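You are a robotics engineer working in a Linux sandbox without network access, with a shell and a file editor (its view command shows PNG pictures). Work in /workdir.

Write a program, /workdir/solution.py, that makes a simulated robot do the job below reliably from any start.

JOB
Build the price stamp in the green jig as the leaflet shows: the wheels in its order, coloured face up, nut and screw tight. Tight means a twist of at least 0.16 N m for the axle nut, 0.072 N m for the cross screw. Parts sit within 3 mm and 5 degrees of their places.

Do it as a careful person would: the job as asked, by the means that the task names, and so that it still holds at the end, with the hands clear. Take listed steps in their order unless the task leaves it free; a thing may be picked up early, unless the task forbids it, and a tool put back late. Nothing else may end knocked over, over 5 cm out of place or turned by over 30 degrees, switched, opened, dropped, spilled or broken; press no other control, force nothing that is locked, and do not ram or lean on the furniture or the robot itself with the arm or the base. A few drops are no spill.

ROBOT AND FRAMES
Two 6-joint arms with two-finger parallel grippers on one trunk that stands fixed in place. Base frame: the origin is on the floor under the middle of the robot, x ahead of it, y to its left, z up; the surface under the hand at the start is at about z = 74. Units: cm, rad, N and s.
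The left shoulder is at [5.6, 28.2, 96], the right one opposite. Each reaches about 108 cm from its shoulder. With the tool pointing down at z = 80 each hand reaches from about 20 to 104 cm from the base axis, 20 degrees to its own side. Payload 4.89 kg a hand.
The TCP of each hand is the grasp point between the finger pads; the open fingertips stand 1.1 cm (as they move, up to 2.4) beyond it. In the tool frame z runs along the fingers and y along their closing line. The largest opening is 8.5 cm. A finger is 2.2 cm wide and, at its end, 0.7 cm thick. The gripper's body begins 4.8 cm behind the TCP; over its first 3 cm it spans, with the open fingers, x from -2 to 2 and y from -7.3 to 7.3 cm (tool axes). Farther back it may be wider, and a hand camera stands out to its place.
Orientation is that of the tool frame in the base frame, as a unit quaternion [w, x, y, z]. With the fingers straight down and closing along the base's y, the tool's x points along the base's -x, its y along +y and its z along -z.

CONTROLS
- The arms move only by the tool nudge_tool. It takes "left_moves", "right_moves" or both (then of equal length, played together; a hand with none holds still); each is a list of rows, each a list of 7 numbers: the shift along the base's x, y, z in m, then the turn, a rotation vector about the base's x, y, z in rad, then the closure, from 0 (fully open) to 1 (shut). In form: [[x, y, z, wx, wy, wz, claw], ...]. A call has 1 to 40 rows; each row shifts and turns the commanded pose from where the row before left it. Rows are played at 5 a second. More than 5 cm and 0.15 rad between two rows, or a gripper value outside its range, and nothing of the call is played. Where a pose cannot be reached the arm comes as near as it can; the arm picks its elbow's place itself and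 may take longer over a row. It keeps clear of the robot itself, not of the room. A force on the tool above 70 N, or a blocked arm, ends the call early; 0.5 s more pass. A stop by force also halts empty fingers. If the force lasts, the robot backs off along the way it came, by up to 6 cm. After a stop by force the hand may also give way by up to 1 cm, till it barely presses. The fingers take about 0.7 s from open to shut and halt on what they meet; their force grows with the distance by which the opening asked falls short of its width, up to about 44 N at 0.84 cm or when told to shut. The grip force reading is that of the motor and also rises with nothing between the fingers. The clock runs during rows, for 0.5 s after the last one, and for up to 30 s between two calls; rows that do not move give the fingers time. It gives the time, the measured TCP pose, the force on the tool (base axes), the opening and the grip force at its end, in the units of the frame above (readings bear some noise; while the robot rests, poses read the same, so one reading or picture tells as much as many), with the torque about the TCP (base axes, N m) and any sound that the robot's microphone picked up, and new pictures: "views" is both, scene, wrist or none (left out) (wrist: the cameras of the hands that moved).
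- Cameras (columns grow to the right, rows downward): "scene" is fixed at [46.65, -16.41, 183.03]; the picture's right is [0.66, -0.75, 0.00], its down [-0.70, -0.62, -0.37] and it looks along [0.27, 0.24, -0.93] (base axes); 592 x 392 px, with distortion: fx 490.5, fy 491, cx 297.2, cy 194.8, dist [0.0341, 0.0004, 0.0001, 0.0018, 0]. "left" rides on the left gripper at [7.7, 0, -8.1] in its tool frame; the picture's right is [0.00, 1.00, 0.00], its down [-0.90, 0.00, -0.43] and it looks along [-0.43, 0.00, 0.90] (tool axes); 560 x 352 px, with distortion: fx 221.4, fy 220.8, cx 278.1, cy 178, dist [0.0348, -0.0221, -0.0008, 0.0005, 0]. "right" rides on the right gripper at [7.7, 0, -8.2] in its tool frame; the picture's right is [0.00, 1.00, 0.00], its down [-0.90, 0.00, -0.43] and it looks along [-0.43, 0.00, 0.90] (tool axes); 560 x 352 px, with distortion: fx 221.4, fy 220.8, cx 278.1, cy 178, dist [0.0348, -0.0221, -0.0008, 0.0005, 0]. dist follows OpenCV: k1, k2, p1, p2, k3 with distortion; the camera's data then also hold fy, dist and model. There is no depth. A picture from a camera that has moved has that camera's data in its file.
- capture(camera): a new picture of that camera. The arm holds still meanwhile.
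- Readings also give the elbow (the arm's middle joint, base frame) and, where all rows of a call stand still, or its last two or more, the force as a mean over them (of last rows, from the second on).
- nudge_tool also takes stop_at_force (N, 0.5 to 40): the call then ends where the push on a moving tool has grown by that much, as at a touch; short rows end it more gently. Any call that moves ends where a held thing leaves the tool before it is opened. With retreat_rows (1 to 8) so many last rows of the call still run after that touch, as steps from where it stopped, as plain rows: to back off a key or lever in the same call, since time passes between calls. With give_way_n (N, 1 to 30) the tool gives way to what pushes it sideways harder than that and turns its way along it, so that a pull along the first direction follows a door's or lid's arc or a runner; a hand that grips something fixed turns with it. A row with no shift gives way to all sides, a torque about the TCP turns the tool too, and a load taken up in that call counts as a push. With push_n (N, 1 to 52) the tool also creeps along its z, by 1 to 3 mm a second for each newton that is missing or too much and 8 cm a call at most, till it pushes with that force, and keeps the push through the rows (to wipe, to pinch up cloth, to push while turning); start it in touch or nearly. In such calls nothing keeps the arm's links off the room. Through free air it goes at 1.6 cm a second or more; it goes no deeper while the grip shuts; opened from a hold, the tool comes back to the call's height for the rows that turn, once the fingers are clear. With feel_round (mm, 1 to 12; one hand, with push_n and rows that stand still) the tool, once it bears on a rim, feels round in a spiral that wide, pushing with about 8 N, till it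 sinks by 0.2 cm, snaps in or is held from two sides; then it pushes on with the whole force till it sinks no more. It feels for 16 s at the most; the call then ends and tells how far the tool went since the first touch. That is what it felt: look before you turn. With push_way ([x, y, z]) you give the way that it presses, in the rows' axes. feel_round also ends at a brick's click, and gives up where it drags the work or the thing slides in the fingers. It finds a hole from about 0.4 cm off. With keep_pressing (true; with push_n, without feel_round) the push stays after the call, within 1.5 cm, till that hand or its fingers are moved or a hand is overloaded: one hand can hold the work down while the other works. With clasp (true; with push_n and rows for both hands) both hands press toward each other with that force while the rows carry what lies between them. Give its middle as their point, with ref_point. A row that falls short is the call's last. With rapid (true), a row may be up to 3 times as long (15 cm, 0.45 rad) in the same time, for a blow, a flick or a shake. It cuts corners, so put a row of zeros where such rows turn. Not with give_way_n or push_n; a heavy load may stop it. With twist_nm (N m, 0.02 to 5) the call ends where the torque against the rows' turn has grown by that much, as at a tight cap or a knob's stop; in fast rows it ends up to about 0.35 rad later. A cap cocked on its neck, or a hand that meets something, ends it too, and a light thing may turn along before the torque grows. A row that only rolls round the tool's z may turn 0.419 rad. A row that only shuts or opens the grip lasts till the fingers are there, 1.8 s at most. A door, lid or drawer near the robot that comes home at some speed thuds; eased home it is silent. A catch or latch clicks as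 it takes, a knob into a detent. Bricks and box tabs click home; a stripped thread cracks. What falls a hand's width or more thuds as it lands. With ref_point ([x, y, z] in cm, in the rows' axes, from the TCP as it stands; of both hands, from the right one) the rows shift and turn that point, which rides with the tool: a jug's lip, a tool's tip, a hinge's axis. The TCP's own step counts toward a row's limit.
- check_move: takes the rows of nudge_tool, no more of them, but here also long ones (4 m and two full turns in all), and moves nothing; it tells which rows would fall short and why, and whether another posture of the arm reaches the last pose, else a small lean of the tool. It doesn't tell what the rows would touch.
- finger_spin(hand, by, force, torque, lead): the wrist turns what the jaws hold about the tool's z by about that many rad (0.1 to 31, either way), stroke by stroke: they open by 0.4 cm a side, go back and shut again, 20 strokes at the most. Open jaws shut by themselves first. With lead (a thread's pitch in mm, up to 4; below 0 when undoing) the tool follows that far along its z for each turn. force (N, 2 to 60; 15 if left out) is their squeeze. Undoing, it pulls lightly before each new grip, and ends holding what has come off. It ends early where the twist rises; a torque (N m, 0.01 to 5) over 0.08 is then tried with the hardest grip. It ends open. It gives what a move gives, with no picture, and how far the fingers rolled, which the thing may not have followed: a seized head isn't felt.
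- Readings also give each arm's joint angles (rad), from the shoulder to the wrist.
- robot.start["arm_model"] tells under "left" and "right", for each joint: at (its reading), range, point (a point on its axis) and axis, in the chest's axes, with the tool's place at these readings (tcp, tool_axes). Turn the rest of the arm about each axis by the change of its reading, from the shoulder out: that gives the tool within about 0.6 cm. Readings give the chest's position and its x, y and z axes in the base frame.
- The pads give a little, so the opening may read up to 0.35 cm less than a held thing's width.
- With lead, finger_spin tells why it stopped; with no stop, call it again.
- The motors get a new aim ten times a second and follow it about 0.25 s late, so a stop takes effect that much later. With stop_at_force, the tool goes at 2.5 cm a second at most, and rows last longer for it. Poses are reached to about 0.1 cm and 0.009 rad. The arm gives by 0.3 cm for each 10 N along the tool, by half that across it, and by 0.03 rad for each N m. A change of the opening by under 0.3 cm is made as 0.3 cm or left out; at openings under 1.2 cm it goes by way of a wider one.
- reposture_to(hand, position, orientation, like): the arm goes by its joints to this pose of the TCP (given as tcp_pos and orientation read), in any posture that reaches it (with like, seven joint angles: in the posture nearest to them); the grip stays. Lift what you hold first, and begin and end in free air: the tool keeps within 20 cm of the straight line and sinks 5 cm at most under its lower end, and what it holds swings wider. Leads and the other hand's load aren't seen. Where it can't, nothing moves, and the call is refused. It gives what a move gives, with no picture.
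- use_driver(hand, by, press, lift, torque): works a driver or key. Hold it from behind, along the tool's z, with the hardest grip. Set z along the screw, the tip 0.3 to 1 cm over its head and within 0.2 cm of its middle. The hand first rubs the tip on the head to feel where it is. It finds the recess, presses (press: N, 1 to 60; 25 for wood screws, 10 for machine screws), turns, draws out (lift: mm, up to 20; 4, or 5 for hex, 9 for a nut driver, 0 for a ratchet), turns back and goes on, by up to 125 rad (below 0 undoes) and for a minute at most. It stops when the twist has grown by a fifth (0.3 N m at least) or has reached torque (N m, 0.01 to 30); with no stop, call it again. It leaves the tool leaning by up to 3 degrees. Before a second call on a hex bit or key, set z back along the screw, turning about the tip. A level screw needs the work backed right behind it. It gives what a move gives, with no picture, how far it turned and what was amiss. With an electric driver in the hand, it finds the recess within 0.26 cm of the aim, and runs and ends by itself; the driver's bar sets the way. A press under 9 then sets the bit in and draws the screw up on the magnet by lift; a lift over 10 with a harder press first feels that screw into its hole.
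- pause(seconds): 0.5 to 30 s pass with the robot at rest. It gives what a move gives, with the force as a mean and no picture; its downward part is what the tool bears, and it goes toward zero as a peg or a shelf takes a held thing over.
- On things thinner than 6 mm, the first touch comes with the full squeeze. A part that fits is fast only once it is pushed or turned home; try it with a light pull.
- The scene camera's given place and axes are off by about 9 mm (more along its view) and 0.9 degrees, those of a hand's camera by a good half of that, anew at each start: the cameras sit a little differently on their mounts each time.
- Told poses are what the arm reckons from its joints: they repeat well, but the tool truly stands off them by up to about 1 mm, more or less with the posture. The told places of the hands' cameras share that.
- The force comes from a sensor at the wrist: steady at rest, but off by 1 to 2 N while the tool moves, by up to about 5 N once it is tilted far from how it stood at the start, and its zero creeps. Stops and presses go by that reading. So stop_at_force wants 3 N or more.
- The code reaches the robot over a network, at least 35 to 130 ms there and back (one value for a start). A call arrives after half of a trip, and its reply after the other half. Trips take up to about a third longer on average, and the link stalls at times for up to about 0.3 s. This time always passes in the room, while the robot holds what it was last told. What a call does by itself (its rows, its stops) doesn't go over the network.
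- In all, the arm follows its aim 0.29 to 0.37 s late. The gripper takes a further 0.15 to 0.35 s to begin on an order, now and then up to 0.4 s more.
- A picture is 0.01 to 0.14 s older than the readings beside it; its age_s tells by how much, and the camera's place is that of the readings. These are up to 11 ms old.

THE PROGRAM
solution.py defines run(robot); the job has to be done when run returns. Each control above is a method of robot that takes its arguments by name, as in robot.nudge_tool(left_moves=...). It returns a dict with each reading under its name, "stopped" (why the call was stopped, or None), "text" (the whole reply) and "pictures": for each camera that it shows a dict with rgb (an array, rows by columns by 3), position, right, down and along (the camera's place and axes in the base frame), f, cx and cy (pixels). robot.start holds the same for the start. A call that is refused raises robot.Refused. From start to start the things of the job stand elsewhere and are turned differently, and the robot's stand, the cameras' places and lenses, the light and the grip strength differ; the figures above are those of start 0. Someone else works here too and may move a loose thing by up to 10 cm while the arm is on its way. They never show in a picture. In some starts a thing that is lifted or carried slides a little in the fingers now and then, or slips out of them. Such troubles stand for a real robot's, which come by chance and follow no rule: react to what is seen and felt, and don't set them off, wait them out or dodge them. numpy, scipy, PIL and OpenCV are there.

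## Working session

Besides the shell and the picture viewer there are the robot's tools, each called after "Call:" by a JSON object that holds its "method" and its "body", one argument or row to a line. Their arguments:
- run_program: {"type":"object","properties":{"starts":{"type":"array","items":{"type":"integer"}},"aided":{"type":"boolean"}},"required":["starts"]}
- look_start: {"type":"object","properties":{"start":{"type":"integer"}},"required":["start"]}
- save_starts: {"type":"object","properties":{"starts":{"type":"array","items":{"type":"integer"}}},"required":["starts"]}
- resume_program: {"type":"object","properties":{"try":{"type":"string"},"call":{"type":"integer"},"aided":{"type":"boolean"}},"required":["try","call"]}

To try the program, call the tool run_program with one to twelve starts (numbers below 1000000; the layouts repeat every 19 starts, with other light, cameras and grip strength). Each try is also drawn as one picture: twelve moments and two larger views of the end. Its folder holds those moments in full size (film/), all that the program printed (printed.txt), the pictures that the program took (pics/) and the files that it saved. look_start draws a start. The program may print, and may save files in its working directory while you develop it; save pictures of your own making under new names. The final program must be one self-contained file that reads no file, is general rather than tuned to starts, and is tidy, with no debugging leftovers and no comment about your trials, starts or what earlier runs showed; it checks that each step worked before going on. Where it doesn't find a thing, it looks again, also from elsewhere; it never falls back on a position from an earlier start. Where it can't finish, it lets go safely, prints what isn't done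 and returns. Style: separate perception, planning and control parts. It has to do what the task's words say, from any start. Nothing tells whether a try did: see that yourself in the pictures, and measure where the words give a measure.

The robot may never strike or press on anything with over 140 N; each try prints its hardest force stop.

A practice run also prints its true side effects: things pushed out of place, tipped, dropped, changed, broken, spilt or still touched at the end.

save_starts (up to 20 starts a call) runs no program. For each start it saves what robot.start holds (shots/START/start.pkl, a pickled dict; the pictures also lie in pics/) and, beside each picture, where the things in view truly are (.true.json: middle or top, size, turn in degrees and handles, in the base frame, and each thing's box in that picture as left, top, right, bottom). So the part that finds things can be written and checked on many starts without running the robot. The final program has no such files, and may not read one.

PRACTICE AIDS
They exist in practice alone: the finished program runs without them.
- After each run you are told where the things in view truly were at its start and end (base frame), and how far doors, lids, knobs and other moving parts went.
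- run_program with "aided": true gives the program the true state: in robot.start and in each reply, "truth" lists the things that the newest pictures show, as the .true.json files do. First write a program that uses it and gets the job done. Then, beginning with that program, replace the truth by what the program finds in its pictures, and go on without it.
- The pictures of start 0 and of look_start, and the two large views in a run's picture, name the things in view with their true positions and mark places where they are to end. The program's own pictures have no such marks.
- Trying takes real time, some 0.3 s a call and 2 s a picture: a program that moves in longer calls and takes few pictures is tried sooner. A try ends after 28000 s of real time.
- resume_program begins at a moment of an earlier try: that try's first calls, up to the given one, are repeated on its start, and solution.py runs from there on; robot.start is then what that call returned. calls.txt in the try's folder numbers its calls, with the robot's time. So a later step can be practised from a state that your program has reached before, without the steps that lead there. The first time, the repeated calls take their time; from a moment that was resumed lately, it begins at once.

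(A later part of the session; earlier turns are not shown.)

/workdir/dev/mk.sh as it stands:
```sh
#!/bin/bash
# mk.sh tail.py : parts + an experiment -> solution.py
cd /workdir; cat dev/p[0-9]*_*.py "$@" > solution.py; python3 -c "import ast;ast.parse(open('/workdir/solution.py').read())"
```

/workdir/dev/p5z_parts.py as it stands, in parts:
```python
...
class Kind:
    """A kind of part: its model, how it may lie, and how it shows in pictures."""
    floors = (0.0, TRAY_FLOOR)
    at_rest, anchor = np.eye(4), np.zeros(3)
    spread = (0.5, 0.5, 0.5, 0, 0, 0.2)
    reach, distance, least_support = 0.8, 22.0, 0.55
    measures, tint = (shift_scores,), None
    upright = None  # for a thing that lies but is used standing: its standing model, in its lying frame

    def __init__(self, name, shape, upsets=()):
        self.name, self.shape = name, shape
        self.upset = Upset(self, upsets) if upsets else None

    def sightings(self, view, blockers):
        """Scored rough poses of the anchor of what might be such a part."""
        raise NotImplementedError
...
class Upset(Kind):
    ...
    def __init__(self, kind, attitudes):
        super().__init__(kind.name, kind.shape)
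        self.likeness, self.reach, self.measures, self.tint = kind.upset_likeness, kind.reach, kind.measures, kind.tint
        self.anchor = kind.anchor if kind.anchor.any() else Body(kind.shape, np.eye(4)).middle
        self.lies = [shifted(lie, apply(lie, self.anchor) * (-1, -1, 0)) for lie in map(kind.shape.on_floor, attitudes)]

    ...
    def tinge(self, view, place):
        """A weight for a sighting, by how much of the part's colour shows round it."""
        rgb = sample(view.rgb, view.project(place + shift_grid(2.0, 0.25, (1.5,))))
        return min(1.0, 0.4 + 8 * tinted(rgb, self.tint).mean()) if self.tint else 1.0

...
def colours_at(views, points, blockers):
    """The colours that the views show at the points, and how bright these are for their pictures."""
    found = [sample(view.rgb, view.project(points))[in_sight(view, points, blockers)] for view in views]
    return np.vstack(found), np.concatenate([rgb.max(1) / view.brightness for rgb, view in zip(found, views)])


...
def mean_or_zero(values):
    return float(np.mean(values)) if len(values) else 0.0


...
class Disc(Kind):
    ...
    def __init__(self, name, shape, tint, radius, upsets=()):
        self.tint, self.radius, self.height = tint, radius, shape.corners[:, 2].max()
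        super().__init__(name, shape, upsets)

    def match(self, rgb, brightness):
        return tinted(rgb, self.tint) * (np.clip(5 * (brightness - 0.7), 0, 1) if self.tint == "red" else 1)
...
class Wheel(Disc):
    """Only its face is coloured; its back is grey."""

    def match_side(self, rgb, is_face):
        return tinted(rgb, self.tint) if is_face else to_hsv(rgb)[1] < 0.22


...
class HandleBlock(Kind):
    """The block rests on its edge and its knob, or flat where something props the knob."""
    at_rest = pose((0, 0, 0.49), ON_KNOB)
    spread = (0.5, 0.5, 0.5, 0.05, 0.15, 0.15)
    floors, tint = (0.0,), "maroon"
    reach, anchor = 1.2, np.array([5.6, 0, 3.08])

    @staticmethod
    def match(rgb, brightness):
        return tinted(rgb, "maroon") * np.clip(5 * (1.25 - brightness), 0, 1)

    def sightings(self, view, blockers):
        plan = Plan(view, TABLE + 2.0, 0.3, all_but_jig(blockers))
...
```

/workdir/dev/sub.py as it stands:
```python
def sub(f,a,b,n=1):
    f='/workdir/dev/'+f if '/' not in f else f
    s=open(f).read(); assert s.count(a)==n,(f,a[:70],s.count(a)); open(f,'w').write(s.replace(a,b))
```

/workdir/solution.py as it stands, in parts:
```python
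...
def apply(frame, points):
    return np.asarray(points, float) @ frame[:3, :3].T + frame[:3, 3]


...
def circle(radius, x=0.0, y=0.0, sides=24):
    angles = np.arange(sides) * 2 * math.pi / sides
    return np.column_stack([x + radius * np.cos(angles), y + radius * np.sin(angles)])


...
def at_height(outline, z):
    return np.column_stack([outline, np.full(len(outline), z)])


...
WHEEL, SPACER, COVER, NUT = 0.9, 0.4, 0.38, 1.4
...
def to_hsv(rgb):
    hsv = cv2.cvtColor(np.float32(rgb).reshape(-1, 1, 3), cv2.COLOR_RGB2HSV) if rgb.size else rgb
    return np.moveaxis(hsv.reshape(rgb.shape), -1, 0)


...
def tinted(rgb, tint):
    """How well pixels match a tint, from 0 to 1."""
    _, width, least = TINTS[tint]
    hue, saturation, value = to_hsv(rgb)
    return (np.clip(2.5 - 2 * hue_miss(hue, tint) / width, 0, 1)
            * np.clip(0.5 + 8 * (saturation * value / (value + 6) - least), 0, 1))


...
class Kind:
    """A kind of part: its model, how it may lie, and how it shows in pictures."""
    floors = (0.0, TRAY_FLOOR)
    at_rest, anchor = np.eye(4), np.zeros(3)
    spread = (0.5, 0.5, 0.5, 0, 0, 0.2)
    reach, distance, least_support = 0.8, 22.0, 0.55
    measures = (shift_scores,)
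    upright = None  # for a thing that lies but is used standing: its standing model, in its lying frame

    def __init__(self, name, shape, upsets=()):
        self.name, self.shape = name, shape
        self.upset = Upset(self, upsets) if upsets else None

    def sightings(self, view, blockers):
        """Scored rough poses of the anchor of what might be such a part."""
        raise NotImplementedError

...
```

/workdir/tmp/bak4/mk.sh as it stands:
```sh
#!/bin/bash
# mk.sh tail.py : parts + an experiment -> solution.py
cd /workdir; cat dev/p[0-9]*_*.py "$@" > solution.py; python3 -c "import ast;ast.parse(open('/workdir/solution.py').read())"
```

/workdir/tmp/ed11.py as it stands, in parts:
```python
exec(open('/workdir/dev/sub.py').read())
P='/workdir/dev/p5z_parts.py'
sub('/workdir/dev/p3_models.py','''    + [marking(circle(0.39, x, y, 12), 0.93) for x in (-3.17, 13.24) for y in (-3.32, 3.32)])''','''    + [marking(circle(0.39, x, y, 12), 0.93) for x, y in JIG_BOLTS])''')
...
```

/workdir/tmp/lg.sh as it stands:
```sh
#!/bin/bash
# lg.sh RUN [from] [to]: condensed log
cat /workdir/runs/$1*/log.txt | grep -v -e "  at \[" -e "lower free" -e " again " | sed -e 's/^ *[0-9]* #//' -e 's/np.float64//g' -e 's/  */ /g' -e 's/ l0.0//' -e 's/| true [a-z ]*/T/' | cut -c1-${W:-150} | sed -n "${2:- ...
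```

```bash
cd /workdir; export OMP_NUM_THREADS=1 OPENBLAS_NUM_THREADS=1; cat > tmp/ed12.py <<'E'
exec(open('/workdir/dev/sub.py').read())
P='/workdir/dev/p5z_parts.py'
sub(P,'''    measures, tint = (shift_scores,), None
''','''    measures = (shift_scores,)
    cue = None  # a tint that shows however the part lies
''')
sub(P,'''self.measures, self.tint = kind.upset_likeness, kind.reach, kind.measures, kind.tint''','''self.measures, self.cue = kind.upset_likeness, kind.reach, kind.measures, kind.cue''')
sub(P,'''tinted(rgb, self.tint).mean()) if self.tint else 1.0''','''tinted(rgb, self.cue).mean()) if self.cue else 1.0''')
sub(P,'''        self.tint, self.radius, self.height = tint, radius, shape.corners[:, 2].max()
        super().__init__(name, shape, upsets)
''','''        self.tint, self.radius, self.height = tint, radius, shape.corners[:, 2].max()
        self.cue = self.cue or tint
        super().__init__(name, shape, upsets)
''')
sub(P,'''    floors, tint = (0.0,), "maroon"''','''    floors, cue = (0.0,), "maroon"''')
sub(P,'''    """Only its face is coloured; its back is grey."""

    def match_side(self, rgb, is_face):
        return tinted(rgb, self.tint) if is_face else to_hsv(rgb)[1] < 0.22
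''','''    """Only its face has its colour; its back is grey, and its rim is dark red."""
    cue = "maroon"

    def match_side(self, rgb, is_face):
        return tinted(rgb, self.tint) if is_face else to_hsv(rgb)[1] < 0.22

    def upset_likeness(self, views, frame, blockers):
        rim, _ = colours_at(views, apply(frame, at_height(circle(1.9), WHEEL / 2)), blockers)
        return super().upset_likeness(views, frame, blockers) * min(1.0, 1.7 * mean_or_zero(tinted(rim, self.cue)))
''')
E
python3 tmp/ed12.py; python3 tmp/t93.py 1 2 4 7 | cut -c1-200; dev/mk.sh; awk 'length>120' solution.py; W=170 tmp/lg.sh 047_start4 | sed -n '/#830/,/#1000/p' | head -50
```

```text
== 4 175 red wheel fall [78.444  5.898 85.52 ] true [([85.8, 6.7, 76.0], 166.0, 90)]
  cand Wheel [([77.3, 6.8, 74.3], 0.0)] 0.2
  cand Upset [([85.9, 6.4, 76.0], 0.45), ([73.8, 4.8, 83.6], 0.09), ([84.2, 6.2, 76.6], 0.07)] 14.0
    best [85.989  6.627 75.848] [85.879  6.191 75.851] yaw -18.73 lean 90.32 s0.61 1.0
== 5 571 blue wheel fall [69.909  5.446 84.487] true [([69.9, 8.5, 75.8], -75.0, 0), ([69.9, 5.5, 83.3], 56.0, 0), ([70.0, 5.5, 82.4], 17.0, 0)]
  cand Wheel [([70.4, 4.7, 82.3], 0.38), ([75.6, 8.1, 75.2], 0.07)] 0.4
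    best [69.865  5.45  83.288] [69.864  5.448 82.838] yaw -51.68 lean 0.23 s0.86 1.7
  cand Upset [([71.5, 5.6, 75.7], 0.36), ([69.9, 5.5, 83.3], 0.28), ([74.6, 3.2, 75.8], 0.26)] 17.5
    best [69.863  5.45  83.289] [69.862  5.448 82.839] yaw 56.08 lean 0.28 s0.84 2.1
== 6 175 red wheel fall [64.85   0.576 84.562] true [([64.8, 0.6, 82.0], -91.0, 0), ([50.7, 4.5, 74.4], 115.0, 0)]
  cand Wheel [([64.8, 0.6, 81.9], 0.81), ([58.9, -32.7, 74.0], 0.26), ([68.2, 5.0, 75.1], 0.13)] 0.6
    best [64.804  0.601 81.952] [64.804  0.601 81.502] yaw -92.74 lean 0.00 s0.81 1.8
  cand Upset [([66.7, 1.5, 76.9], 0.36), ([64.1, 0.8, 83.1], 0.33), ([66.8, 4.2, 77.3], 0.23)] 16.9
    best [67.282  0.866 77.268] [67.653  0.612 77.291] yaw -18.84 lean 92.95 s0.40 1.6
== 8 504 axle nut fall [64.914 -1.02  85.746] true [([64.9, -1.5, 82.3], -123.0, 0)]
  cand Disc [([64.9, -1.4, 82.2], 0.97), ([73.3, -1.4, 74.8], 0.6), ([45.9, 20.9, 75.6], 0.47)] 0.4
    best [64.891 -1.44  82.206] [64.891 -1.44  81.506] yaw -75.78 lean 0.00 s0.96 1.5
  cand Upset [([67.0, -5.6, 75.5], 0.66), ([74.3, -1.8, 74.6], 0.52), ([65.0, -1.4, 82.4], 0.51)] 14.0
    best [67.441 -5.823 76.146] [68.039 -6.137 75.962] yaw 154.08 lean 74.77 s0.29 0.8
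```

```bash
cd /workdir; awk '/#830 /{f=1} f{print; n++} n>62{exit}' runs/047_start4/log.txt | cut -c1-175; echo; awk '/#950 /{f=1} f{print; n++} n>0&&/direct/{m++} m>0&&n>34{exit}' runs/047_start6/log.txt | cut -c1-175 | tail -22
```

```text
  1570 #830 DROP blue wheel  [-1.2  -1.01 11.44]
  1571 #831 STEP blue wheel 
  1580 #837  leads blue wheel Wheel 2 [([73.0, 9.0], 0.0)] 0s
  1580 #837  leads blue wheel Upset 2 [([76.0, 16.0], 0.92), ([90.0, -2.0], 0.46), ([70.0, 2.0], 0.37), ([75.0, 9.0], 0.32)] 17s
  1604 #841  seen blue wheel 2 [75.7  16.01 75.43] y-52.5 l162.5 z [ 0.02  0.3  -0.95] s0.94 [839, 841] | true type wheel [75.6, 16.1, 75.0] y52.0 l163
  1612 #845  seen blue wheel 2 [75.72 16.01 75.44] y16.2 l162.8 z [ 0.01  0.3  -0.96] s0.88 [839, 841, 843, 845] | true type wheel [75.6, 16.1, 75.0] y52.0 l163
  1612 #845  grasp left [75.72 16.56 77.26] h89 t30 w 4.0 STAGE leeway 0.59 832 0.2s
  1628 #854   again [-0.06 -0.03 -0.03] s0.98
  1632 #855     lower free [75.73 16.53 77.19] over last -0.07 op 5.44
  1632 #855   at [75.73 16.53 77.19] h89 t30
  1633 #856   shut left 3.92 gf 38.9
  1635 #857  lay at [56.2   3.5  76.98] h-30 t43 0.4s
  1650 #860     lower touch [56.18  3.45 77.16] over last 0.18 op 3.92
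  1663 #868  seen blue wheel 2 [57.82  3.27 75.91] y-122.8 l90.1 z [ 0.86 -0.51 -0.  ] s0.73 [866, 868] | true type wheel [58.1, 3.0, 76.0] y-121.0 l90
  1671 #872  seen blue wheel 2 [57.81  3.28 76.01] y57.8 l89.9 z [ 0.86 -0.51  0.  ] s0.72 [866, 868, 870, 872] | true type wheel [58.1, 3.0, 76.0] y-121.0 l90
  1671 #872  grasp left [59.99  1.89 77.03] h-29 t48 w 4.0 STAGE leeway 0.70 1 0.0s
  1685 #878   again [-0.06  0.   -0.02] s0.73
  1690 #879     lower free [59.99  1.91 77.11] over last 0.08 op 5.4
  1690 #879   at [59.99  1.91 77.11] h-29 t48
  1692 #880   shut left 4.12 gf 39.4
  1693 #881  lay at [57.27  2.88 76.93] h-30 t35 0.3s
  1707 #884     lower touch [57.15  2.89 77.05] over last 0.12 op 4.0
  1720 #892  seen blue wheel 2 [58.01  2.5  74.  ] y-19.8 l0.0 z [ 0. -0.  1.] s0.90 [890, 892] | true type wheel [57.9, 2.5, 74.4] y160.0 l0
  1720 #892  grasp left [58.01  2.5  76.4 ] h-20 t0 w 3.95 direct leeway 7.28 0 0.2s
  1731 #898   again [ 0.02  0.03 -0.03] s0.91
  1734 #899     lower free [58.    2.49 76.42] over last 0.02 op 5.12
  1734 #899   at [58.    2.49 76.42] h-19 t0
  1736 #900   shut left 3.92 gf 39.5
  1741 #903   held 903 [0.02 0.04 0.01] [-0.25 -0.05 -0.1 ] s0.74
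  1741 #903   stamp [0.1  0.06 0.  ] s0.80
  1741 #903   goal [74.91  8.49 79.1 ] h-90 t0 seat [74.95  8.5  76.66] y-90.7 l0.0
  1750 #908     lower touch [74.96  8.45 84.03] over last 4.93 op 3.92
  1754 #911     lower touch [74.95  8.43 84.05] over last 4.95 op 3.92
  1761 #917     lower touch [74.96  8.44 84.05] over last 4.95 op 3.92
  1765 #921     lower touch [74.99  8.5  84.03] over last 4.93 op 3.92
  1772 #927     lower touch [74.96  8.45 84.06] over last 4.96 op 3.92
  1782 #933     lower free [74.92  8.45 78.88] over last -0.22 op 3.92
  1796 #941   check [74.96  8.47 75.75] y-90.5 l1.0 off [-0.03  0.11 -0.91] s0.88 [939, 941] | true type wheel [74.8, 8.5, 76.2] y90.0 l0
  1796 #941  grasp left [74.85  8.74 78.4 ] h-76 t28 w 3.95 STAGE leeway 0.35 0 2.9s
  1812 #947   again [ 0.02 -0.09 -0.  ] s0.84
  1815 #948     lower free [74.83  8.76 78.37] over last -0.03 op 5.12
  1815 #948   at [74.83  8.76 78.37] h-76 t28
  1817 #949   shut left 4.12 gf 39.7
  1818 #950  lay at [57.72  2.71 76.64] h-45 t27 0.2s
  1829 #953     lower touch [57.83  2.67 77.34] over last 0.70 op 3.92
  1841 #961  seen blue wheel 2 [57.93  2.48 74.  ] y-44.9 l0.0 z [ 0. -0.  1.] s0.85 [959, 961] | true type wheel [57.8, 2.5, 74.4] y135.0 l0
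  1841 #961  grasp left [57.93  2.48 76.4 ] h-30 t0 w 3.95 direct leeway 6.41 0 0.2s
  1852 #967   again [ 0.01  0.   -0.01] s0.88
  1855 #968     lower free [57.97  2.47 76.33] over last -0.07 op 5.12
  1855 #968   at [57.97  2.47 76.33] h-30 t0
  1857 #969   shut left 4.12 gf 39.5
  1862 #972   held 972 [0.02 0.03 0.  ] [-0.15  0.09 -0.51] s0.69
  1862 #972   stamp [0.09 0.09 0.  ] s0.78
  1862 #972   goal [74.91  8.48 79.02] h-91 t0 seat [74.94  8.54 76.66] y-105.1 l0.0
  1872 #977     lower touch [74.96  8.43 83.97] over last 4.95 op 4.12
  1877 #982     lower touch [74.99  8.41 83.97] over last 4.95 op 4.12
  1888 #988     lower free [74.89  8.41 78.97] over last -0.05 op 4.12
  1901 #996   check [74.95  8.47 75.74] y-106.3 l0.9 off [-0.05  0.09 -0.92] s0.88 [994, 996] | true type wheel [74.8, 8.4, 76.2] y75.0 l0
  1901 #996  grasp left [74.97  9.06 78.36] h-91 t35 w 3.95 STAGE leeway 0.68 0 3.0s
  1920 #1005   again [-0.   -0.08  0.02] s0.74
  1924 #1006     lower free [74.94  9.05 78.38] over last 0.02 op 5.08
  1924 #1006   at [74.94  9.05 78.38] h-91 t35
  1926 #1007   shut left 4.12 gf 39.7

  1746 #981     lower touch [48.04  2.39 77.06] over last -0.15 op 4.11
  1759 #989  seen blue wheel 2 [49.4   1.57 75.82] y60.5 l90.3 z [ 0.86 -0.51 -0.  ] s0.81 [987, 989] | true type wheel [49.8, 1.4, 76.0] y-120.0 l90
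  1767 #993  seen blue wheel 2 [49.36  1.59 75.96] y61.1 l90.1 z [ 0.86 -0.51 -0.  ] s0.78 [987, 989, 991, 993] | true type wheel [49.8, 1.4, 76.0] y-120.0 l90
  1767 #993  grasp left [51.58  0.24 76.97] h-29 t48 w 4.0 STAGE leeway 1.16 229 0.0s
  1785 #1002   again [ 0.01 -0.01 -0.09] s0.72
  1790 #1003     lower free [51.65  0.24 77.01] over last 0.04 op 5.41
  1790 #1003   at [51.65  0.24 77.01] h-29 t48
  1792 #1004   shut left 4.11 gf 32.1
  1794 #1005  lay at [49.08  1.9  77.02] h-30 t35 0.3s
  1808 #1008     lower touch [49.02  1.87 76.89] over last -0.13 op 4.08
  1821 #1016  seen blue wheel 2 [49.76  1.45 74.  ] y-16.2 l0.0 z [-0. -0.  1.] s0.93 [1014, 1016] | true type wheel [49.8, 1.5, 74.4] y-88.0 l0
  1821 #1016  grasp left [49.76  1.45 76.4 ] h-61 t0 w 3.95 direct leeway 0.92 481 0.4s
  1834 #1022   again [ 0.01  0.05 -0.01] s0.92
  1837 #1023     lower free [49.72  1.51 76.44] over last 0.04 op 5.13
  1837 #1023   at [49.72  1.51 76.44] h-61 t0
  1839 #1024   shut left 4.05 gf 32.8
  1844 #1027   held 1027 [0.05 0.02 0.01] [0.02 0.22 0.78] s0.79
  1844 #1027   stamp [ 0.02  0.11 -0.  ] s0.39
  1844 #1027   goal [64.86  3.68 79.11] h-90 t0 seat [64.87  3.64 76.65] y-46.3 l0.0
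  1858 #1032     lower free [64.86  3.73 78.97] over last -0.14 op 4.05
  1871 #1040   check [64.78  3.6  76.18] y-47.4 l9.8 off [-0.1  -0.01 -0.47] s0.85 [1038, 1040] | true type wheel [64.8, 3.6, 76.7] y-120.0 l14
  1871 #1040  grasp left [64.68  3.13 78.69] h-77 t19 w 3.95 STAGE leeway 0.32 0 2.5s
```

```bash
cd /workdir; dev/mk.sh tmp/dbg.py
```

```text
(no output)
```

Call:
{"method": "run_program", "body": {
  "starts": [118,119,120,121,122,123,124,125,126,127,128,129],
  "aided": true
}}

```text
start 118: the program ran to its end; ended at 301 s after 158 calls; force stops 0; side effects: none; picture: runs/048_start118/film.png
truly, at the start (base frame, cm): axle plate middle [83.4, -7.4, 78.2], turned -171.0 degrees; handle block middle [88.6, -41.4, 76.5], turned -157.0 degrees; cover plate middle [67.3, -16.0, 75.5], turned -90.0 degrees; type wheel middle [56.4, 2.5, 74.4], turned -20.0 degrees; spacer middle [81.4, 39.2, 75.5], turned -90.0 degrees; type wheel middle [60.0, 31.8, 74.4], turned -67.0 degrees; spacer middle [81.4, 33.4, 75.5], turned -90.0 degrees; type wheel middle [95.9, 39.6, 74.4], turned 175.0 degrees; spacer middle [81.4, 27.6, 75.5], turned -90.0 degrees; type wheel middle [82.8, 49.1, 74.4], turned -124.0 degrees; spacer middle [81.4, 21.8, 75.5], turned -90.0 degrees; type wheel middle [54.8, 38.3, 74.4], turned -83.0 degrees; axle nut middle [58.1, -11.2, 74.7], turned -156.0 degrees; cross screw middle [90.6, -24.9, 74.4], turned -159.0 degrees; type wheel tray middle [73.8, 30.5, 74.8], turned -90.0 degrees; stubby screwdriver middle [67.3, -27.5, 76.1], turned -90.0 degrees
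truly, at the end (base frame, cm): axle plate middle [74.8, 6.2, 79.2], turned -90.0 degrees; handle block middle [74.9, 1.0, 78.5], turned -89.0 degrees; cover plate middle [67.3, -16.0, 75.5], turned -90.0 degrees; type wheel middle [74.8, 5.4, 82.0], turned -125.0 degrees; spacer middle [81.4, 39.2, 75.5], turned -90.0 degrees; type wheel middle [60.0, 31.8, 74.4], turned -67.0 degrees; spacer middle [81.4, 33.4, 75.5], turned -90.0 degrees; type wheel middle [95.9, 39.6, 74.4], turned 175.0 degrees; spacer middle [81.4, 27.6, 75.5], turned -90.0 degrees; type wheel middle [82.8, 49.1, 74.4], turned -124.0 degrees; spacer middle [81.4, 21.8, 75.5], turned -90.0 degrees; type wheel middle [54.8, 38.3, 74.4], turned -83.0 degrees; axle nut middle [58.1, -11.2, 74.7], turned -156.0 degrees; stubby screwdriver middle [67.3, -27.5, 76.1], turned -90.0 degrees; letter s block middle [67.0, -52.9, 75.7], turned -94.0 degrees; type wheel tray middle [73.8, 30.5, 74.8], turned -90.0 degrees
Stopped: <lambda>() takes 5 positional arguments but 6 were given. Not done: red wheel, spacer, blue wheel, spacer, blue wheel, spacer, yellow wheel, spacer, yellow wheel, cover plate, axle nut, cross screw, screwdriver, squaring the handle.

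start 119: the program ran to its end; ended at 1814 s after 775 calls; force stops 0; side effects: none; picture: runs/048_start119/film.png
truly, at the start (base frame, cm): axle plate middle [78.4, -5.3, 78.2], turned -30.0 degrees; handle block middle [60.1, -1.1, 76.5], turned -71.0 degrees; cover plate middle [56.6, -18.8, 75.5], turned -90.0 degrees; type wheel middle [70.2, 26.5, 74.9], turned -92.0 degrees; spacer middle [77.4, 34.9, 75.5], turned -92.0 degrees; type wheel middle [71.4, 49.6, 74.4], turned -158.0 degrees; spacer middle [77.1, 29.1, 75.5], turned -92.0 degrees; type wheel middle [45.9, 17.1, 74.4], turned 89.0 degrees; spacer middle [76.9, 23.4, 75.5], turned -92.0 degrees; type wheel middle [66.0, 34.0, 74.9], turned 87.0 degrees; spacer middle [76.7, 17.6, 75.5], turned -92.0 degrees; type wheel middle [81.8, 45.8, 74.4], turned -119.0 degrees; axle nut middle [69.1, -36.9, 75.2], turned -88.0 degrees; cross screw middle [77.9, -30.0, 74.4], turned -50.0 degrees; type wheel tray middle [69.4, 26.5, 74.8], turned -92.0 degrees; stubby screwdriver middle [56.5, -30.3, 76.1], turned -90.0 degrees
truly, at the end (base frame, cm): axle plate middle [69.8, 6.2, 79.2], turned -90.0 degrees; handle block middle [69.9, 1.1, 78.5], turned -89.0 degrees; cover plate middle [69.8, 6.2, 81.8], turned -90.0 degrees; type wheel middle [69.9, 8.5, 75.8], turned 163.0 degrees; type wheel middle [69.8, 8.5, 78.4], turned 59.0 degrees; type wheel middle [69.9, 8.5, 77.1], turned 11.0 degrees; type wheel middle [69.9, 8.5, 79.7], turned -33.0 degrees; type wheel middle [69.9, 8.5, 81.0], turned 95.0 degrees; axle nut middle [69.8, 8.5, 82.7], turned 3.0 degrees; cross screw middle [69.9, 4.2, 81.5], turned -128.0 degrees; stubby screwdriver middle [56.6, -30.2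, 76.1], turned -92.0 degrees; frame tray middle [63.1, -25.3, 75.1], turned -90.0 degrees; type wheel tray middle [69.4, 26.5, 74.8], turned -92.0 degrees; letter y block middle [62.0, -58.3, 75.7], turned -90.0 degrees
The stamp is built.

start 120: the program ran to its end; ended at 1857 s after 807 calls; force stops 0; side effects: none; picture: runs/048_start120/film.png
truly, at the start (base frame, cm): axle plate middle [66.1, -22.8, 78.7], turned 76.0 degrees; handle block middle [60.0, -3.3, 76.9], turned -19.0 degrees; cover plate middle [58.6, -21.7, 75.5], turned -92.0 degrees; type wheel middle [72.5, 7.5, 74.4], turned -36.0 degrees; spacer middle [71.4, 34.2, 75.5], turned -90.0 degrees; type wheel middle [50.7, 4.5, 74.4], turned 115.0 degrees; spacer middle [71.4, 28.4, 75.5], turned -90.0 degrees; type wheel middle [91.2, 31.8, 74.4], turned 105.0 degrees; spacer middle [71.4, 22.6, 75.5], turned -90.0 degrees; type wheel middle [42.0, 8.8, 74.4], turned 120.0 degrees; spacer middle [71.4, 16.8, 75.5], turned -90.0 degrees; type wheel middle [83.5, 40.7, 74.4], turned 40.0 degrees; axle nut middle [45.7, -6.8, 74.7], turned 61.0 degrees; cross screw middle [66.5, -47.1, 74.3], turned 167.0 degrees; type wheel tray middle [63.8, 25.5, 74.8], turned -90.0 degrees; stubby screwdriver middle [58.3, -33.2, 76.1], turned -92.0 degrees
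truly, at the end (base frame, cm): axle plate middle [64.8, 1.2, 79.2], turned -90.0 degrees; handle block middle [64.9, -4.0, 78.5], turned -90.0 degrees; cover plate middle [64.8, 1.2, 81.8], turned -90.0 degrees; type wheel middle [64.8, 3.4, 75.8], turned 173.0 degrees; type wheel middle [64.8, 3.5, 77.1], turned 64.0 degrees; type wheel middle [64.8, 3.5, 78.4], turned 42.0 degrees; type wheel middle [64.8, 3.5, 79.7], turned 51.0 degrees; type wheel middle [64.8, 3.5, 81.0], turned -52.0 degrees; axle nut middle [64.8, 3.5, 82.7], turned -40.0 degrees; cross screw middle [64.9, -0.8, 81.5], turned -128.0 degrees; stubby screwdriver middle [58.4, -33.2, 76.1], turned -94.0 degrees; type wheel tray middle [63.8, 25.5, 74.8], turned -90.0 degrees; frame tray middle [64.9, -28.4, 75.1], turned -92.0 degrees; letter s block middle [57.0, -57.9, 75.7], turned -94.0 degrees; letter t block middle [63.8, -57.9, 75.7], turned -86.0 degrees; letter y block middle [57.0, -63.3, 75.7], turned -90.0 degrees
The stamp is built.

start 121: the program ran to its end; ended at 1688 s after 684 calls; force stops 0; side effects: none; picture: runs/048_start121/film.png
truly, at the start (base frame, cm): axle plate middle [76.0, -16.6, 78.7], turned -14.0 degrees; handle block middle [57.0, -15.3, 76.9], turned -74.0 degrees; cover plate middle [62.8, -17.0, 75.5], turned -93.0 degrees; type wheel middle [72.4, 29.1, 74.9], turned 108.0 degrees; spacer middle [81.9, 36.7, 75.5], turned -85.0 degrees; type wheel middle [85.0, -0.1, 74.4], turned -97.0 degrees; spacer middle [82.4, 31.0, 75.5], turned -85.0 degrees; type wheel middle [76.5, 17.7, 74.9], turned 15.0 degrees; spacer middle [82.9, 25.2, 75.5], turned -85.0 degrees; type wheel middle [65.1, -2.2, 74.4], turned 105.0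 degrees; spacer middle [83.5, 19.4, 75.5], turned -85.0 degrees; type wheel middle [65.1, 7.5, 74.4], turned -146.0 degrees; axle nut middle [75.8, -28.8, 75.2], turned -43.0 degrees; cross screw middle [61.9, -45.0, 74.3], turned 129.0 degrees; stubby screwdriver middle [62.1, -28.5, 76.1], turned -93.0 degrees; frame tray middle [68.9, -23.9, 75.1], turned -93.0 degrees
truly, at the end (base frame, cm): axle plate middle [74.8, 1.2, 79.2], turned -90.0 degrees; handle block middle [74.8, -3.9, 78.5], turned -91.0 degrees; cover plate middle [74.8, 1.2, 81.8], turned -90.0 degrees; type wheel middle [74.9, 3.5, 75.8], turned 18.0 degrees; type wheel middle [74.8, 3.5, 78.4], turned -98.0 degrees; type wheel middle [74.8, 3.5, 77.1], turned 14.0 degrees; type wheel middle [74.8, 3.5, 81.0], turned 108.0 degrees; type wheel middle [74.8, 3.5, 79.7], turned -128.0 degrees; axle nut middle [74.8, 3.5, 82.7], turned -81.0 degrees; cross screw middle [74.8, -0.8, 81.5], turned -156.0 degrees; stubby screwdriver middle [62.4, -28.6, 76.1], turned -95.0 degrees; frame tray middle [68.9, -23.9, 75.1], turned -93.0 degrees; type wheel tray middle [75.1, 27.4, 74.8], turned -85.0 degrees; letter s block middle [67.0, -57.9, 75.7], turned -94.0 degrees
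handle block: it would not go in; trying again
The stamp is built.

start 122: the program ran to its end; ended at 606 s after 345 calls; force stops 0; side effects: none; picture: runs/048_start122/film.png
truly, at the start (base frame, cm): axle plate middle [74.5, -14.7, 78.2], turned -169.0 degrees; handle block middle [56.2, -25.8, 77.5], turned 22.0 degrees; cover plate middle [46.1, -24.0, 75.5], turned -80.0 degrees; type wheel middle [55.8, 0.8, 74.4], turned -51.0 degrees; spacer middle [61.2, 33.2, 75.5], turned -90.0 degrees; type wheel middle [68.7, 38.0, 74.4], turned 41.0 degrees; spacer middle [61.2, 27.4, 75.5], turned -90.0 degrees; type wheel middle [45.6, 4.1, 74.4], turned -48.0 degrees; spacer middle [61.1, 21.6, 75.5], turned -90.0 degrees; type wheel middle [45.7, 21.7, 74.9], turned 29.0 degrees; spacer middle [61.1, 15.8, 75.5], turned -90.0 degrees; type wheel middle [73.7, -1.7, 74.4], turned 87.0 degrees; axle nut middle [52.3, -5.6, 74.7], turned -129.0 degrees; cross screw middle [60.5, -20.3, 74.8], turned -85.0 degrees; frame tray middle [53.7, -29.3, 75.1], turned -80.0 degrees; stubby screwdriver middle [48.1, -35.3, 76.1], turned -80.0 degrees
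truly, at the end (base frame, cm): axle plate middle [64.8, 1.2, 79.2], turned -90.0 degrees; handle block middle [64.8, -4.0, 78.5], turned -90.0 degrees; cover plate middle [46.1, -24.0, 75.5], turned -80.0 degrees; type wheel middle [64.8, 3.4, 75.8], turned -149.0 degrees; spacer middle [61.2, 33.2, 75.5], turned -90.0 degrees; type wheel middle [68.7, 38.0, 74.4], turned 41.0 degrees; type wheel middle [64.8, 3.4, 77.1], turned -90.0 degrees; spacer middle [61.1, 21.6, 75.5], turned -90.0 degrees; type wheel middle [45.7, 21.7, 74.9], turned 29.0 degrees; spacer middle [64.7, 0.5, 81.8], turned -164.0 degrees; type wheel middle [73.7, -1.7, 74.4], turned 87.0 degrees; axle nut middle [52.3, -5.6, 74.7], turned -129.0 degrees; cross screw middle [60.5, -20.3, 74.8], turned -85.0 degrees; stubby screwdriver middle [48.1, -35.3, 76.1], turned -80.0 degrees; frame tray middle [53.7, -29.3, 75.1], turned -80.0 degrees; type wheel tray middle [53.6, 24.5, 74.8], turned -90.0 degrees
blue wheel: it is no longer where it was seen; trying again
Stopped: <lambda>() takes 5 positional arguments but 6 were given. Not done: spacer, blue wheel, spacer, yellow wheel, spacer, yellow wheel, cover plate, axle nut, cross screw, screwdriver, squaring the handle.

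start 123: the program ran to its end; ended at 338 s after 179 calls; force stops 0; side effects: none; picture: runs/048_start123/film.png
truly, at the start (base frame, cm): axle plate middle [83.9, -8.2, 78.2], turned 59.0 degrees; handle block middle [82.4, 4.0, 76.5], turned -121.0 degrees; cover plate middle [67.3, -21.0, 75.5], turned -90.0 degrees; type wheel middle [74.3, 20.4, 74.9], turned 97.0 degrees; spacer middle [81.4, 34.2, 75.5], turned -90.0 degrees; type wheel middle [52.4, 30.1, 74.4], turned -61.0 degrees; spacer middle [81.4, 28.4, 75.5], turned -90.0 degrees; type wheel middle [62.6, -9.5, 74.4], turned -109.0 degrees; spacer middle [81.4, 22.6, 75.5], turned -90.0 degrees; type wheel middle [58.0, 5.0, 74.4], turned -134.0 degrees; spacer middle [81.4, 16.8, 75.5], turned -90.0 degrees; type wheel middle [76.4, 45.8, 74.4], turned 40.0 degrees; axle nut middle [94.5, -41.4, 74.7], turned 101.0 degrees; cross screw middle [87.4, -15.3, 74.4], turned 75.0 degrees; stubby screwdriver middle [67.3, -32.5, 76.1], turned -90.0 degrees; frame tray middle [73.8, -27.5, 75.1], turned -90.0 degrees
truly, at the end (base frame, cm): axle plate middle [74.8, 1.2, 79.2], turned -90.0 degrees; handle block middle [74.8, -3.9, 78.5], turned -89.0 degrees; cover plate middle [67.3, -21.0, 75.5], turned -90.0 degrees; type wheel middle [74.7, 0.4, 82.0], turned -61.0 degrees; spacer middle [81.4, 34.2, 75.5], turned -90.0 degrees; type wheel middle [52.4, 30.1, 74.4], turned -61.0 degrees; spacer middle [81.4, 28.4, 75.5], turned -90.0 degrees; type wheel middle [62.6, -9.5, 74.4], turned -109.0 degrees; spacer middle [81.4, 22.6, 75.5], turned -90.0 degrees; type wheel middle [58.0, 5.0, 74.4], turned -134.0 degrees; spacer middle [81.4, 16.8, 75.5], turned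 -90.0 degrees; type wheel middle [76.4, 45.8, 74.4], turned 40.0 degrees; axle nut middle [94.5, -41.4, 74.7], turned 101.0 degrees; cross screw middle [87.4, -15.3, 74.4], turned 75.0 degrees; stubby screwdriver middle [67.3, -32.5, 76.1], turned -90.0 degrees; frame tray middle [73.8, -27.5, 75.1], turned -90.0 degrees
Stopped: <lambda>() takes 5 positional arguments but 6 were given. Not done: red wheel, spacer, blue wheel, spacer, blue wheel, spacer, yellow wheel, spacer, yellow wheel, cover plate, axle nut, cross screw, screwdriver, squaring the handle.

start 124: the program ran to its end; ended at 1050 s after 576 calls; force stops 0; side effects: none; picture: runs/048_start124/film.png
truly, at the start (base frame, cm): axle plate middle [47.9, 4.4, 78.2], turned -94.0 degrees; handle block middle [44.6, -15.6, 76.9], turned -11.0 degrees; cover plate middle [52.3, -15.6, 75.5], turned -80.0 degrees; type wheel middle [55.1, 13.8, 74.4], turned -114.0 degrees; spacer middle [65.1, 43.6, 75.5], turned -111.0 degrees; type wheel middle [45.5, 30.5, 74.9], turned 114.0 degrees; spacer middle [63.1, 38.1, 75.5], turned -111.0 degrees; type wheel middle [52.4, 47.7, 74.9], turned 151.0 degrees; spacer middle [61.0, 32.7, 75.5], turned -111.0 degrees; type wheel middle [56.5, 2.5, 74.4], turned 137.0 degrees; spacer middle [59.0, 27.3, 75.5], turned -111.0 degrees; type wheel middle [54.8, 37.3, 74.9], turned 84.0 degrees; axle nut middle [81.9, -25.2, 74.7], turned 148.0 degrees; cross screw middle [57.0, -19.3, 74.8], turned -168.0 degrees; stubby screwdriver middle [54.3, -26.9, 76.1], turned -80.0 degrees; frame tray middle [59.9, -20.9, 75.1], turned -80.0 degrees
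truly, at the end (base frame, cm): axle plate middle [64.8, 11.2, 79.2], turned -90.0 degrees; handle block middle [64.9, 6.0, 78.5], turned -90.0 degrees; cover plate middle [59.3, 10.6, 74.7], turned -90.0 degrees; type wheel middle [64.8, 13.5, 75.8], turned 122.0 degrees; type wheel middle [64.9, 13.4, 77.1], turned -42.0 degrees; type wheel middle [64.9, 13.5, 78.4], turned 41.0 degrees; type wheel middle [64.9, 13.5, 81.0], turned 84.0 degrees; type wheel middle [64.9, 13.5, 79.7], turned 36.0 degrees; axle nut middle [81.9, -25.2, 74.7], turned 148.0 degrees; cross screw middle [57.0, -19.3, 74.8], turned -168.0 degrees; stubby screwdriver middle [54.3, -26.9, 76.1], turned -80.0 degrees; type wheel tray middle [54.9, 38.1, 74.8], turned -111.0 degrees; letter s block middle [57.0, -47.9, 75.7], turned -94.0 degrees; frame tray middle [59.9, -20.9, 75.1], turned -80.0 degrees; letter y block middle [57.0, -53.3, 75.7], turned -90.0 degrees; letter t block middle [63.8, -47.9, 75.7], turned -86.0 degrees
axle plate: it is not in its seat; trying again
red wheel: it slipped out of the fingers; trying again
Stopped: <lambda>() takes 5 positional arguments but 6 were given. Not done: cover plate, axle nut, cross screw, screwdriver, squaring the handle.

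start 125: the program ran to its end; ended at 250 s after 130 calls; force stops 0; side effects: none; picture: runs/048_start125/film.png
truly, at the start (base frame, cm): axle plate middle [50.7, 3.7, 78.2], turned -177.0 degrees; handle block middle [76.9, 13.8, 76.8], turned 129.0 degrees; cover plate middle [53.2, -9.4, 75.5], turned -86.0 degrees; type wheel middle [61.8, 61.0, 74.4], turned 57.0 degrees; spacer middle [75.2, 49.7, 75.5], turned -89.0 degrees; type wheel middle [59.6, 20.5, 74.4], turned 173.0 degrees; spacer middle [75.3, 43.9, 75.5], turned -89.0 degrees; type wheel middle [67.5, 40.7, 74.9], turned 166.0 degrees; spacer middle [75.5, 38.1, 75.5], turned -89.0 degrees; type wheel middle [48.2, 15.8, 74.4], turned 123.0 degrees; spacer middle [75.6, 32.3, 75.5], turned -89.0 degrees; type wheel middle [96.1, 47.0, 74.4], turned -153.0 degrees; axle nut middle [65.4, 2.8, 74.7], turned 153.0 degrees; cross screw middle [69.9, -23.9, 74.8], turned -48.0 degrees; type wheel tray middle [67.8, 40.8, 74.8], turned -89.0 degrees; frame tray middle [60.1, -15.5, 75.1], turned -86.0 degrees
truly, at the end (base frame, cm): axle plate middle [69.8, 16.2, 79.2], turned -90.0 degrees; handle block middle [69.8, 11.0, 78.5], turned -90.0 degrees; cover plate middle [53.2, -9.4, 75.5], turned -86.0 degrees; type wheel middle [61.8, 61.0, 74.4], turned 57.0 degrees; spacer middle [75.2, 49.7, 75.5], turned -89.0 degrees; type wheel middle [59.6, 20.5, 74.4], turned 173.0 degrees; spacer middle [75.3, 43.9, 75.5], turned -89.0 degrees; type wheel middle [67.5, 40.7, 74.9], turned 166.0 degrees; spacer middle [75.5, 38.1, 75.5], turned -89.0 degrees; type wheel middle [48.2, 15.8, 74.4], turned 123.0 degrees; spacer middle [75.6, 32.3, 75.5], turned -89.0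 degrees; type wheel middle [96.1, 47.0, 74.4], turned -153.0 degrees; axle nut middle [65.4, 2.8, 74.7], turned 153.0 degrees; cross screw middle [69.9, -23.9, 74.8], turned -48.0 degrees; stubby screwdriver middle [53.9, -20.9, 76.1], turned -86.0 degrees; letter s block middle [62.0, -42.9, 75.7], turned -94.0 degrees
Stopped: <lambda>() takes 5 positional arguments but 6 were given. Not done: handle block, red wheel, spacer, blue wheel, spacer, blue wheel, spacer, yellow wheel, spacer, yellow wheel, cover plate, axle nut, cross screw, screwdriver, squaring the handle.

start 126: the program ran to its end; ended at 2155 s after 921 calls; force stops 0; side effects: none; picture: runs/048_start126/film.png
truly, at the start (base frame, cm): axle plate middle [79.8, -11.0, 78.2], turned 10.0 degrees; handle block middle [70.6, -3.1, 76.5], turned 75.0 degrees; cover plate middle [69.3, -20.9, 75.5], turned -85.0 degrees; type wheel middle [106.3, 31.4, 74.4], turned -37.0 degrees; spacer middle [75.8, 37.7, 75.5], turned -91.0 degrees; type wheel middle [93.1, 45.2, 74.4], turned -168.0 degrees; spacer middle [75.7, 31.9, 75.5], turned -91.0 degrees; type wheel middle [68.9, 11.4, 74.4], turned -3.0 degrees; spacer middle [75.6, 26.1, 75.5], turned -91.0 degrees; type wheel middle [89.4, 33.9, 74.4], turned 69.0 degrees; spacer middle [75.5, 20.3, 75.5], turned -91.0 degrees; type wheel middle [87.9, 16.7, 74.4], turned 54.0 degrees; axle nut middle [93.8, -26.8, 74.7], turned -26.0 degrees; cross screw middle [79.8, -36.4, 74.9], turned -107.0 degrees; stubby screwdriver middle [70.3, -32.3, 76.1], turned -85.0 degrees; frame tray middle [76.3, -26.8, 75.1], turned -85.0 degrees
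truly, at the end (base frame, cm): axle plate middle [79.8, 6.2, 79.2], turned -90.0 degrees; handle block middle [79.9, 1.1, 78.5], turned -90.0 degrees; cover plate middle [79.8, 6.2, 81.8], turned -89.0 degrees; type wheel middle [79.8, 8.6, 75.8], turned -167.0 degrees; type wheel middle [79.8, 8.5, 78.4], turned 60.0 degrees; type wheel middle [79.8, 8.5, 77.1], turned -90.0 degrees; type wheel middle [79.8, 8.6, 81.0], turned -30.0 degrees; type wheel middle [79.8, 8.5, 79.7], turned 36.0 degrees; axle nut middle [79.8, 8.5, 82.7], turned -63.0 degrees; cross screw middle [79.9, 4.2, 81.5], turned -54.0 degrees; type wheel tray middle [68.0, 29.1, 74.8], turned -91.0 degrees; stubby screwdriver middle [70.5, -32.2, 76.1], turned -86.0 degrees; letter s block middle [72.0, -52.9, 75.7], turned -94.0 degrees; frame tray middle [76.3, -26.8, 75.1], turned -85.0 degrees
yellow wheel: it slipped out of the fingers; trying again
cross screw: it slipped out of the fingers; trying again
The stamp is built.

start 127: the program ran to its end; ended at 386 s after 221 calls; force stops 0; side effects: none; picture: runs/048_start127/film.png
truly, at the start (base frame, cm): axle plate middle [52.0, -3.0, 78.2], turned -74.0 degrees; handle block middle [83.6, -33.5, 76.5], turned -152.0 degrees; cover plate middle [54.9, -20.6, 75.5], turned -75.0 degrees; type wheel middle [73.0, 12.8, 74.4], turned -12.0 degrees; spacer middle [73.4, 40.9, 75.5], turned -94.0 degrees; type wheel middle [55.5, 13.6, 74.4], turned 49.0 degrees; spacer middle [72.9, 35.1, 75.5], turned -94.0 degrees; type wheel middle [47.7, 43.1, 74.4], turned -52.0 degrees; spacer middle [72.5, 29.3, 75.5], turned -94.0 degrees; type wheel middle [72.3, -0.6, 74.4], turned -157.0 degrees; spacer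 middle [72.1, 23.6, 75.5], turned -94.0 degrees; type wheel middle [43.4, 10.3, 74.4], turned -134.0 degrees; axle nut middle [60.6, -22.8, 75.2], turned -1.0 degrees; cross screw middle [65.6, -12.6, 74.8], turned 66.0 degrees; type wheel tray middle [65.2, 32.8, 74.8], turned -94.0 degrees; stubby screwdriver middle [58.0, -31.7, 76.1], turned -75.0 degrees
truly, at the end (base frame, cm): axle plate middle [64.8, 6.2, 79.2], turned -90.0 degrees; handle block middle [64.8, 1.0, 78.5], turned -90.0 degrees; cover plate middle [54.9, -20.6, 75.5], turned -75.0 degrees; type wheel middle [64.7, 8.5, 75.8], turned -65.0 degrees; spacer middle [73.4, 40.9, 75.5], turned -94.0 degrees; type wheel middle [55.5, 13.6, 74.4], turned 49.0 degrees; spacer middle [72.9, 35.1, 75.5], turned -94.0 degrees; type wheel middle [47.7, 43.1, 74.4], turned -52.0 degrees; spacer middle [64.9, 5.4, 81.8], turned -165.0 degrees; type wheel middle [72.3, -0.6, 74.4], turned -157.0 degrees; spacer middle [72.1, 23.6, 75.5], turned -94.0 degrees; type wheel middle [43.4, 10.3, 74.4], turned -134.0 degrees; axle nut middle [60.6, -22.8, 75.2], turned -1.0 degrees; cross screw middle [65.6, -12.6, 74.8], turned 66.0 degrees; stubby screwdriver middle [58.0, -31.7, 76.1], turned -75.0 degrees; frame tray middle [62.9, -25.1, 75.1], turned -75.0 degrees
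Stopped: <lambda>() takes 5 positional arguments but 6 were given. Not done: spacer, blue wheel, spacer, blue wheel, spacer, yellow wheel, spacer, yellow wheel, cover plate, axle nut, cross screw, screwdriver, squaring the handle.

start 128: the program ran to its end; ended at 2031 s after 814 calls; force stops 0; side effects: none; picture: runs/048_start128/film.png
truly, at the start (base frame, cm): axle plate middle [69.9, -29.6, 78.7], turned 66.0 degrees; handle block middle [70.7, -6.8, 76.5], turned -126.0 degrees; cover plate middle [62.3, -22.4, 75.5], turned -101.0 degrees; type wheel middle [65.2, 5.1, 74.4], turned 87.0 degrees; spacer middle [86.8, 31.6, 75.5], turned -89.0 degrees; type wheel middle [69.9, 44.4, 74.4], turned 145.0 degrees; spacer middle [86.9, 25.8, 75.5], turned -89.0 degrees; type wheel middle [105.0, 32.2, 74.4], turned 57.0 degrees; spacer middle [86.9, 20.0, 75.5], turned -89.0 degrees; type wheel middle [76.6, 13.2, 74.9], turned -32.0 degrees; spacer middle [87.0, 14.2, 75.5], turned -89.0 degrees; type wheel middle [61.4, 13.6, 74.4], turned 72.0 degrees; axle nut middle [78.1, -27.1, 75.2], turned -84.0 degrees; cross screw middle [63.3, -40.1, 74.9], turned -122.0 degrees; stubby screwdriver middle [60.2, -33.7, 76.1], turned -101.0 degrees; frame tray middle [67.5, -30.0, 75.1], turned -101.0 degrees
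truly, at the end (base frame, cm): axle plate middle [79.8, 1.2, 79.2], turned -90.0 degrees; handle block middle [79.9, -3.9, 78.5], turned -89.0 degrees; cover plate middle [79.8, 1.2, 81.8], turned -90.0 degrees; type wheel middle [79.9, 3.5, 75.8], turned -32.0 degrees; type wheel middle [79.9, 3.5, 77.1], turned -23.0 degrees; type wheel middle [79.9, 3.5, 78.4], turned -90.0 degrees; type wheel middle [79.9, 3.5, 79.7], turned -21.0 degrees; type wheel middle [79.8, 3.5, 81.0], turned -19.0 degrees; axle nut middle [79.8, 3.5, 82.7], turned -165.0 degrees; cross screw middle [79.8, -0.8, 81.5], turned -100.0 degrees; stubby screwdriver middle [60.3, -33.7, 76.1], turned -102.0 degrees; frame tray middle [67.5, -30.0, 75.1], turned -100.0 degrees
cross screw: it slipped out of the fingers; trying again
The stamp is built.

start 129: the program ran to its end; ended at 1797 s after 754 calls; force stops 0; side effects: none; picture: runs/048_start129/film.png
truly, at the start (base frame, cm): axle plate middle [56.7, -19.1, 78.2], turned -85.0 degrees; handle block middle [92.0, -28.4, 76.5], turned 63.0 degrees; cover plate middle [67.3, -16.0, 75.5], turned -90.0 degrees; type wheel middle [66.1, 33.7, 74.9], turned 105.0 degrees; spacer middle [82.6, 37.4, 75.5], turned -90.0 degrees; type wheel middle [85.6, 44.1, 74.4], turned -95.0 degrees; spacer middle [82.6, 31.6, 75.5], turned -90.0 degrees; type wheel middle [55.5, 28.3, 74.4], turned 93.0 degrees; spacer middle [82.6, 25.8, 75.5], turned -90.0 degrees; type wheel middle [51.5, 18.0, 74.4], turned 125.0 degrees; spacer middle [82.7, 20.0, 75.5], turned -90.0 degrees; type wheel middle [66.5, 11.5, 74.4], turned -166.0 degrees; axle nut middle [84.3, 2.7, 74.7], turned -57.0 degrees; cross screw middle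 [67.8, 0.3, 74.4], turned -51.0 degrees; stubby screwdriver middle [67.3, -27.5, 76.1], turned -90.0 degrees; frame tray middle [73.8, -22.5, 75.1], turned -90.0 degrees
truly, at the end (base frame, cm): axle plate middle [74.8, 6.2, 79.2], turned -90.0 degrees; handle block middle [74.7, 1.1, 78.5], turned -91.0 degrees; cover plate middle [74.8, 6.2, 81.8], turned -91.0 degrees; type wheel middle [74.8, 8.6, 75.8], turned 18.0 degrees; type wheel middle [74.8, 8.5, 78.4], turned 92.0 degrees; type wheel middle [74.8, 8.5, 77.1], turned -3.0 degrees; type wheel middle [74.9, 8.5, 79.7], turned 44.0 degrees; type wheel middle [74.8, 8.6, 81.0], turned 152.0 degrees; axle nut middle [74.8, 8.5, 82.7], turned -138.0 degrees; stubby screwdriver middle [55.0, -10.4, 75.6], turned -97.0 degrees; letter s block middle [67.0, -52.9, 75.7], turned -94.0 degrees; type wheel tray middle [75.0, 28.7, 74.8], turned -90.0 degrees; frame tray middle [73.8, -22.5, 75.1], turned -90.0 degrees; letter y block middle [67.0, -58.3, 75.7], turned -90.0 degrees
Stopped: <lambda>() takes 5 positional arguments but 6 were given. Not done: screwdriver, squaring the handle.
```

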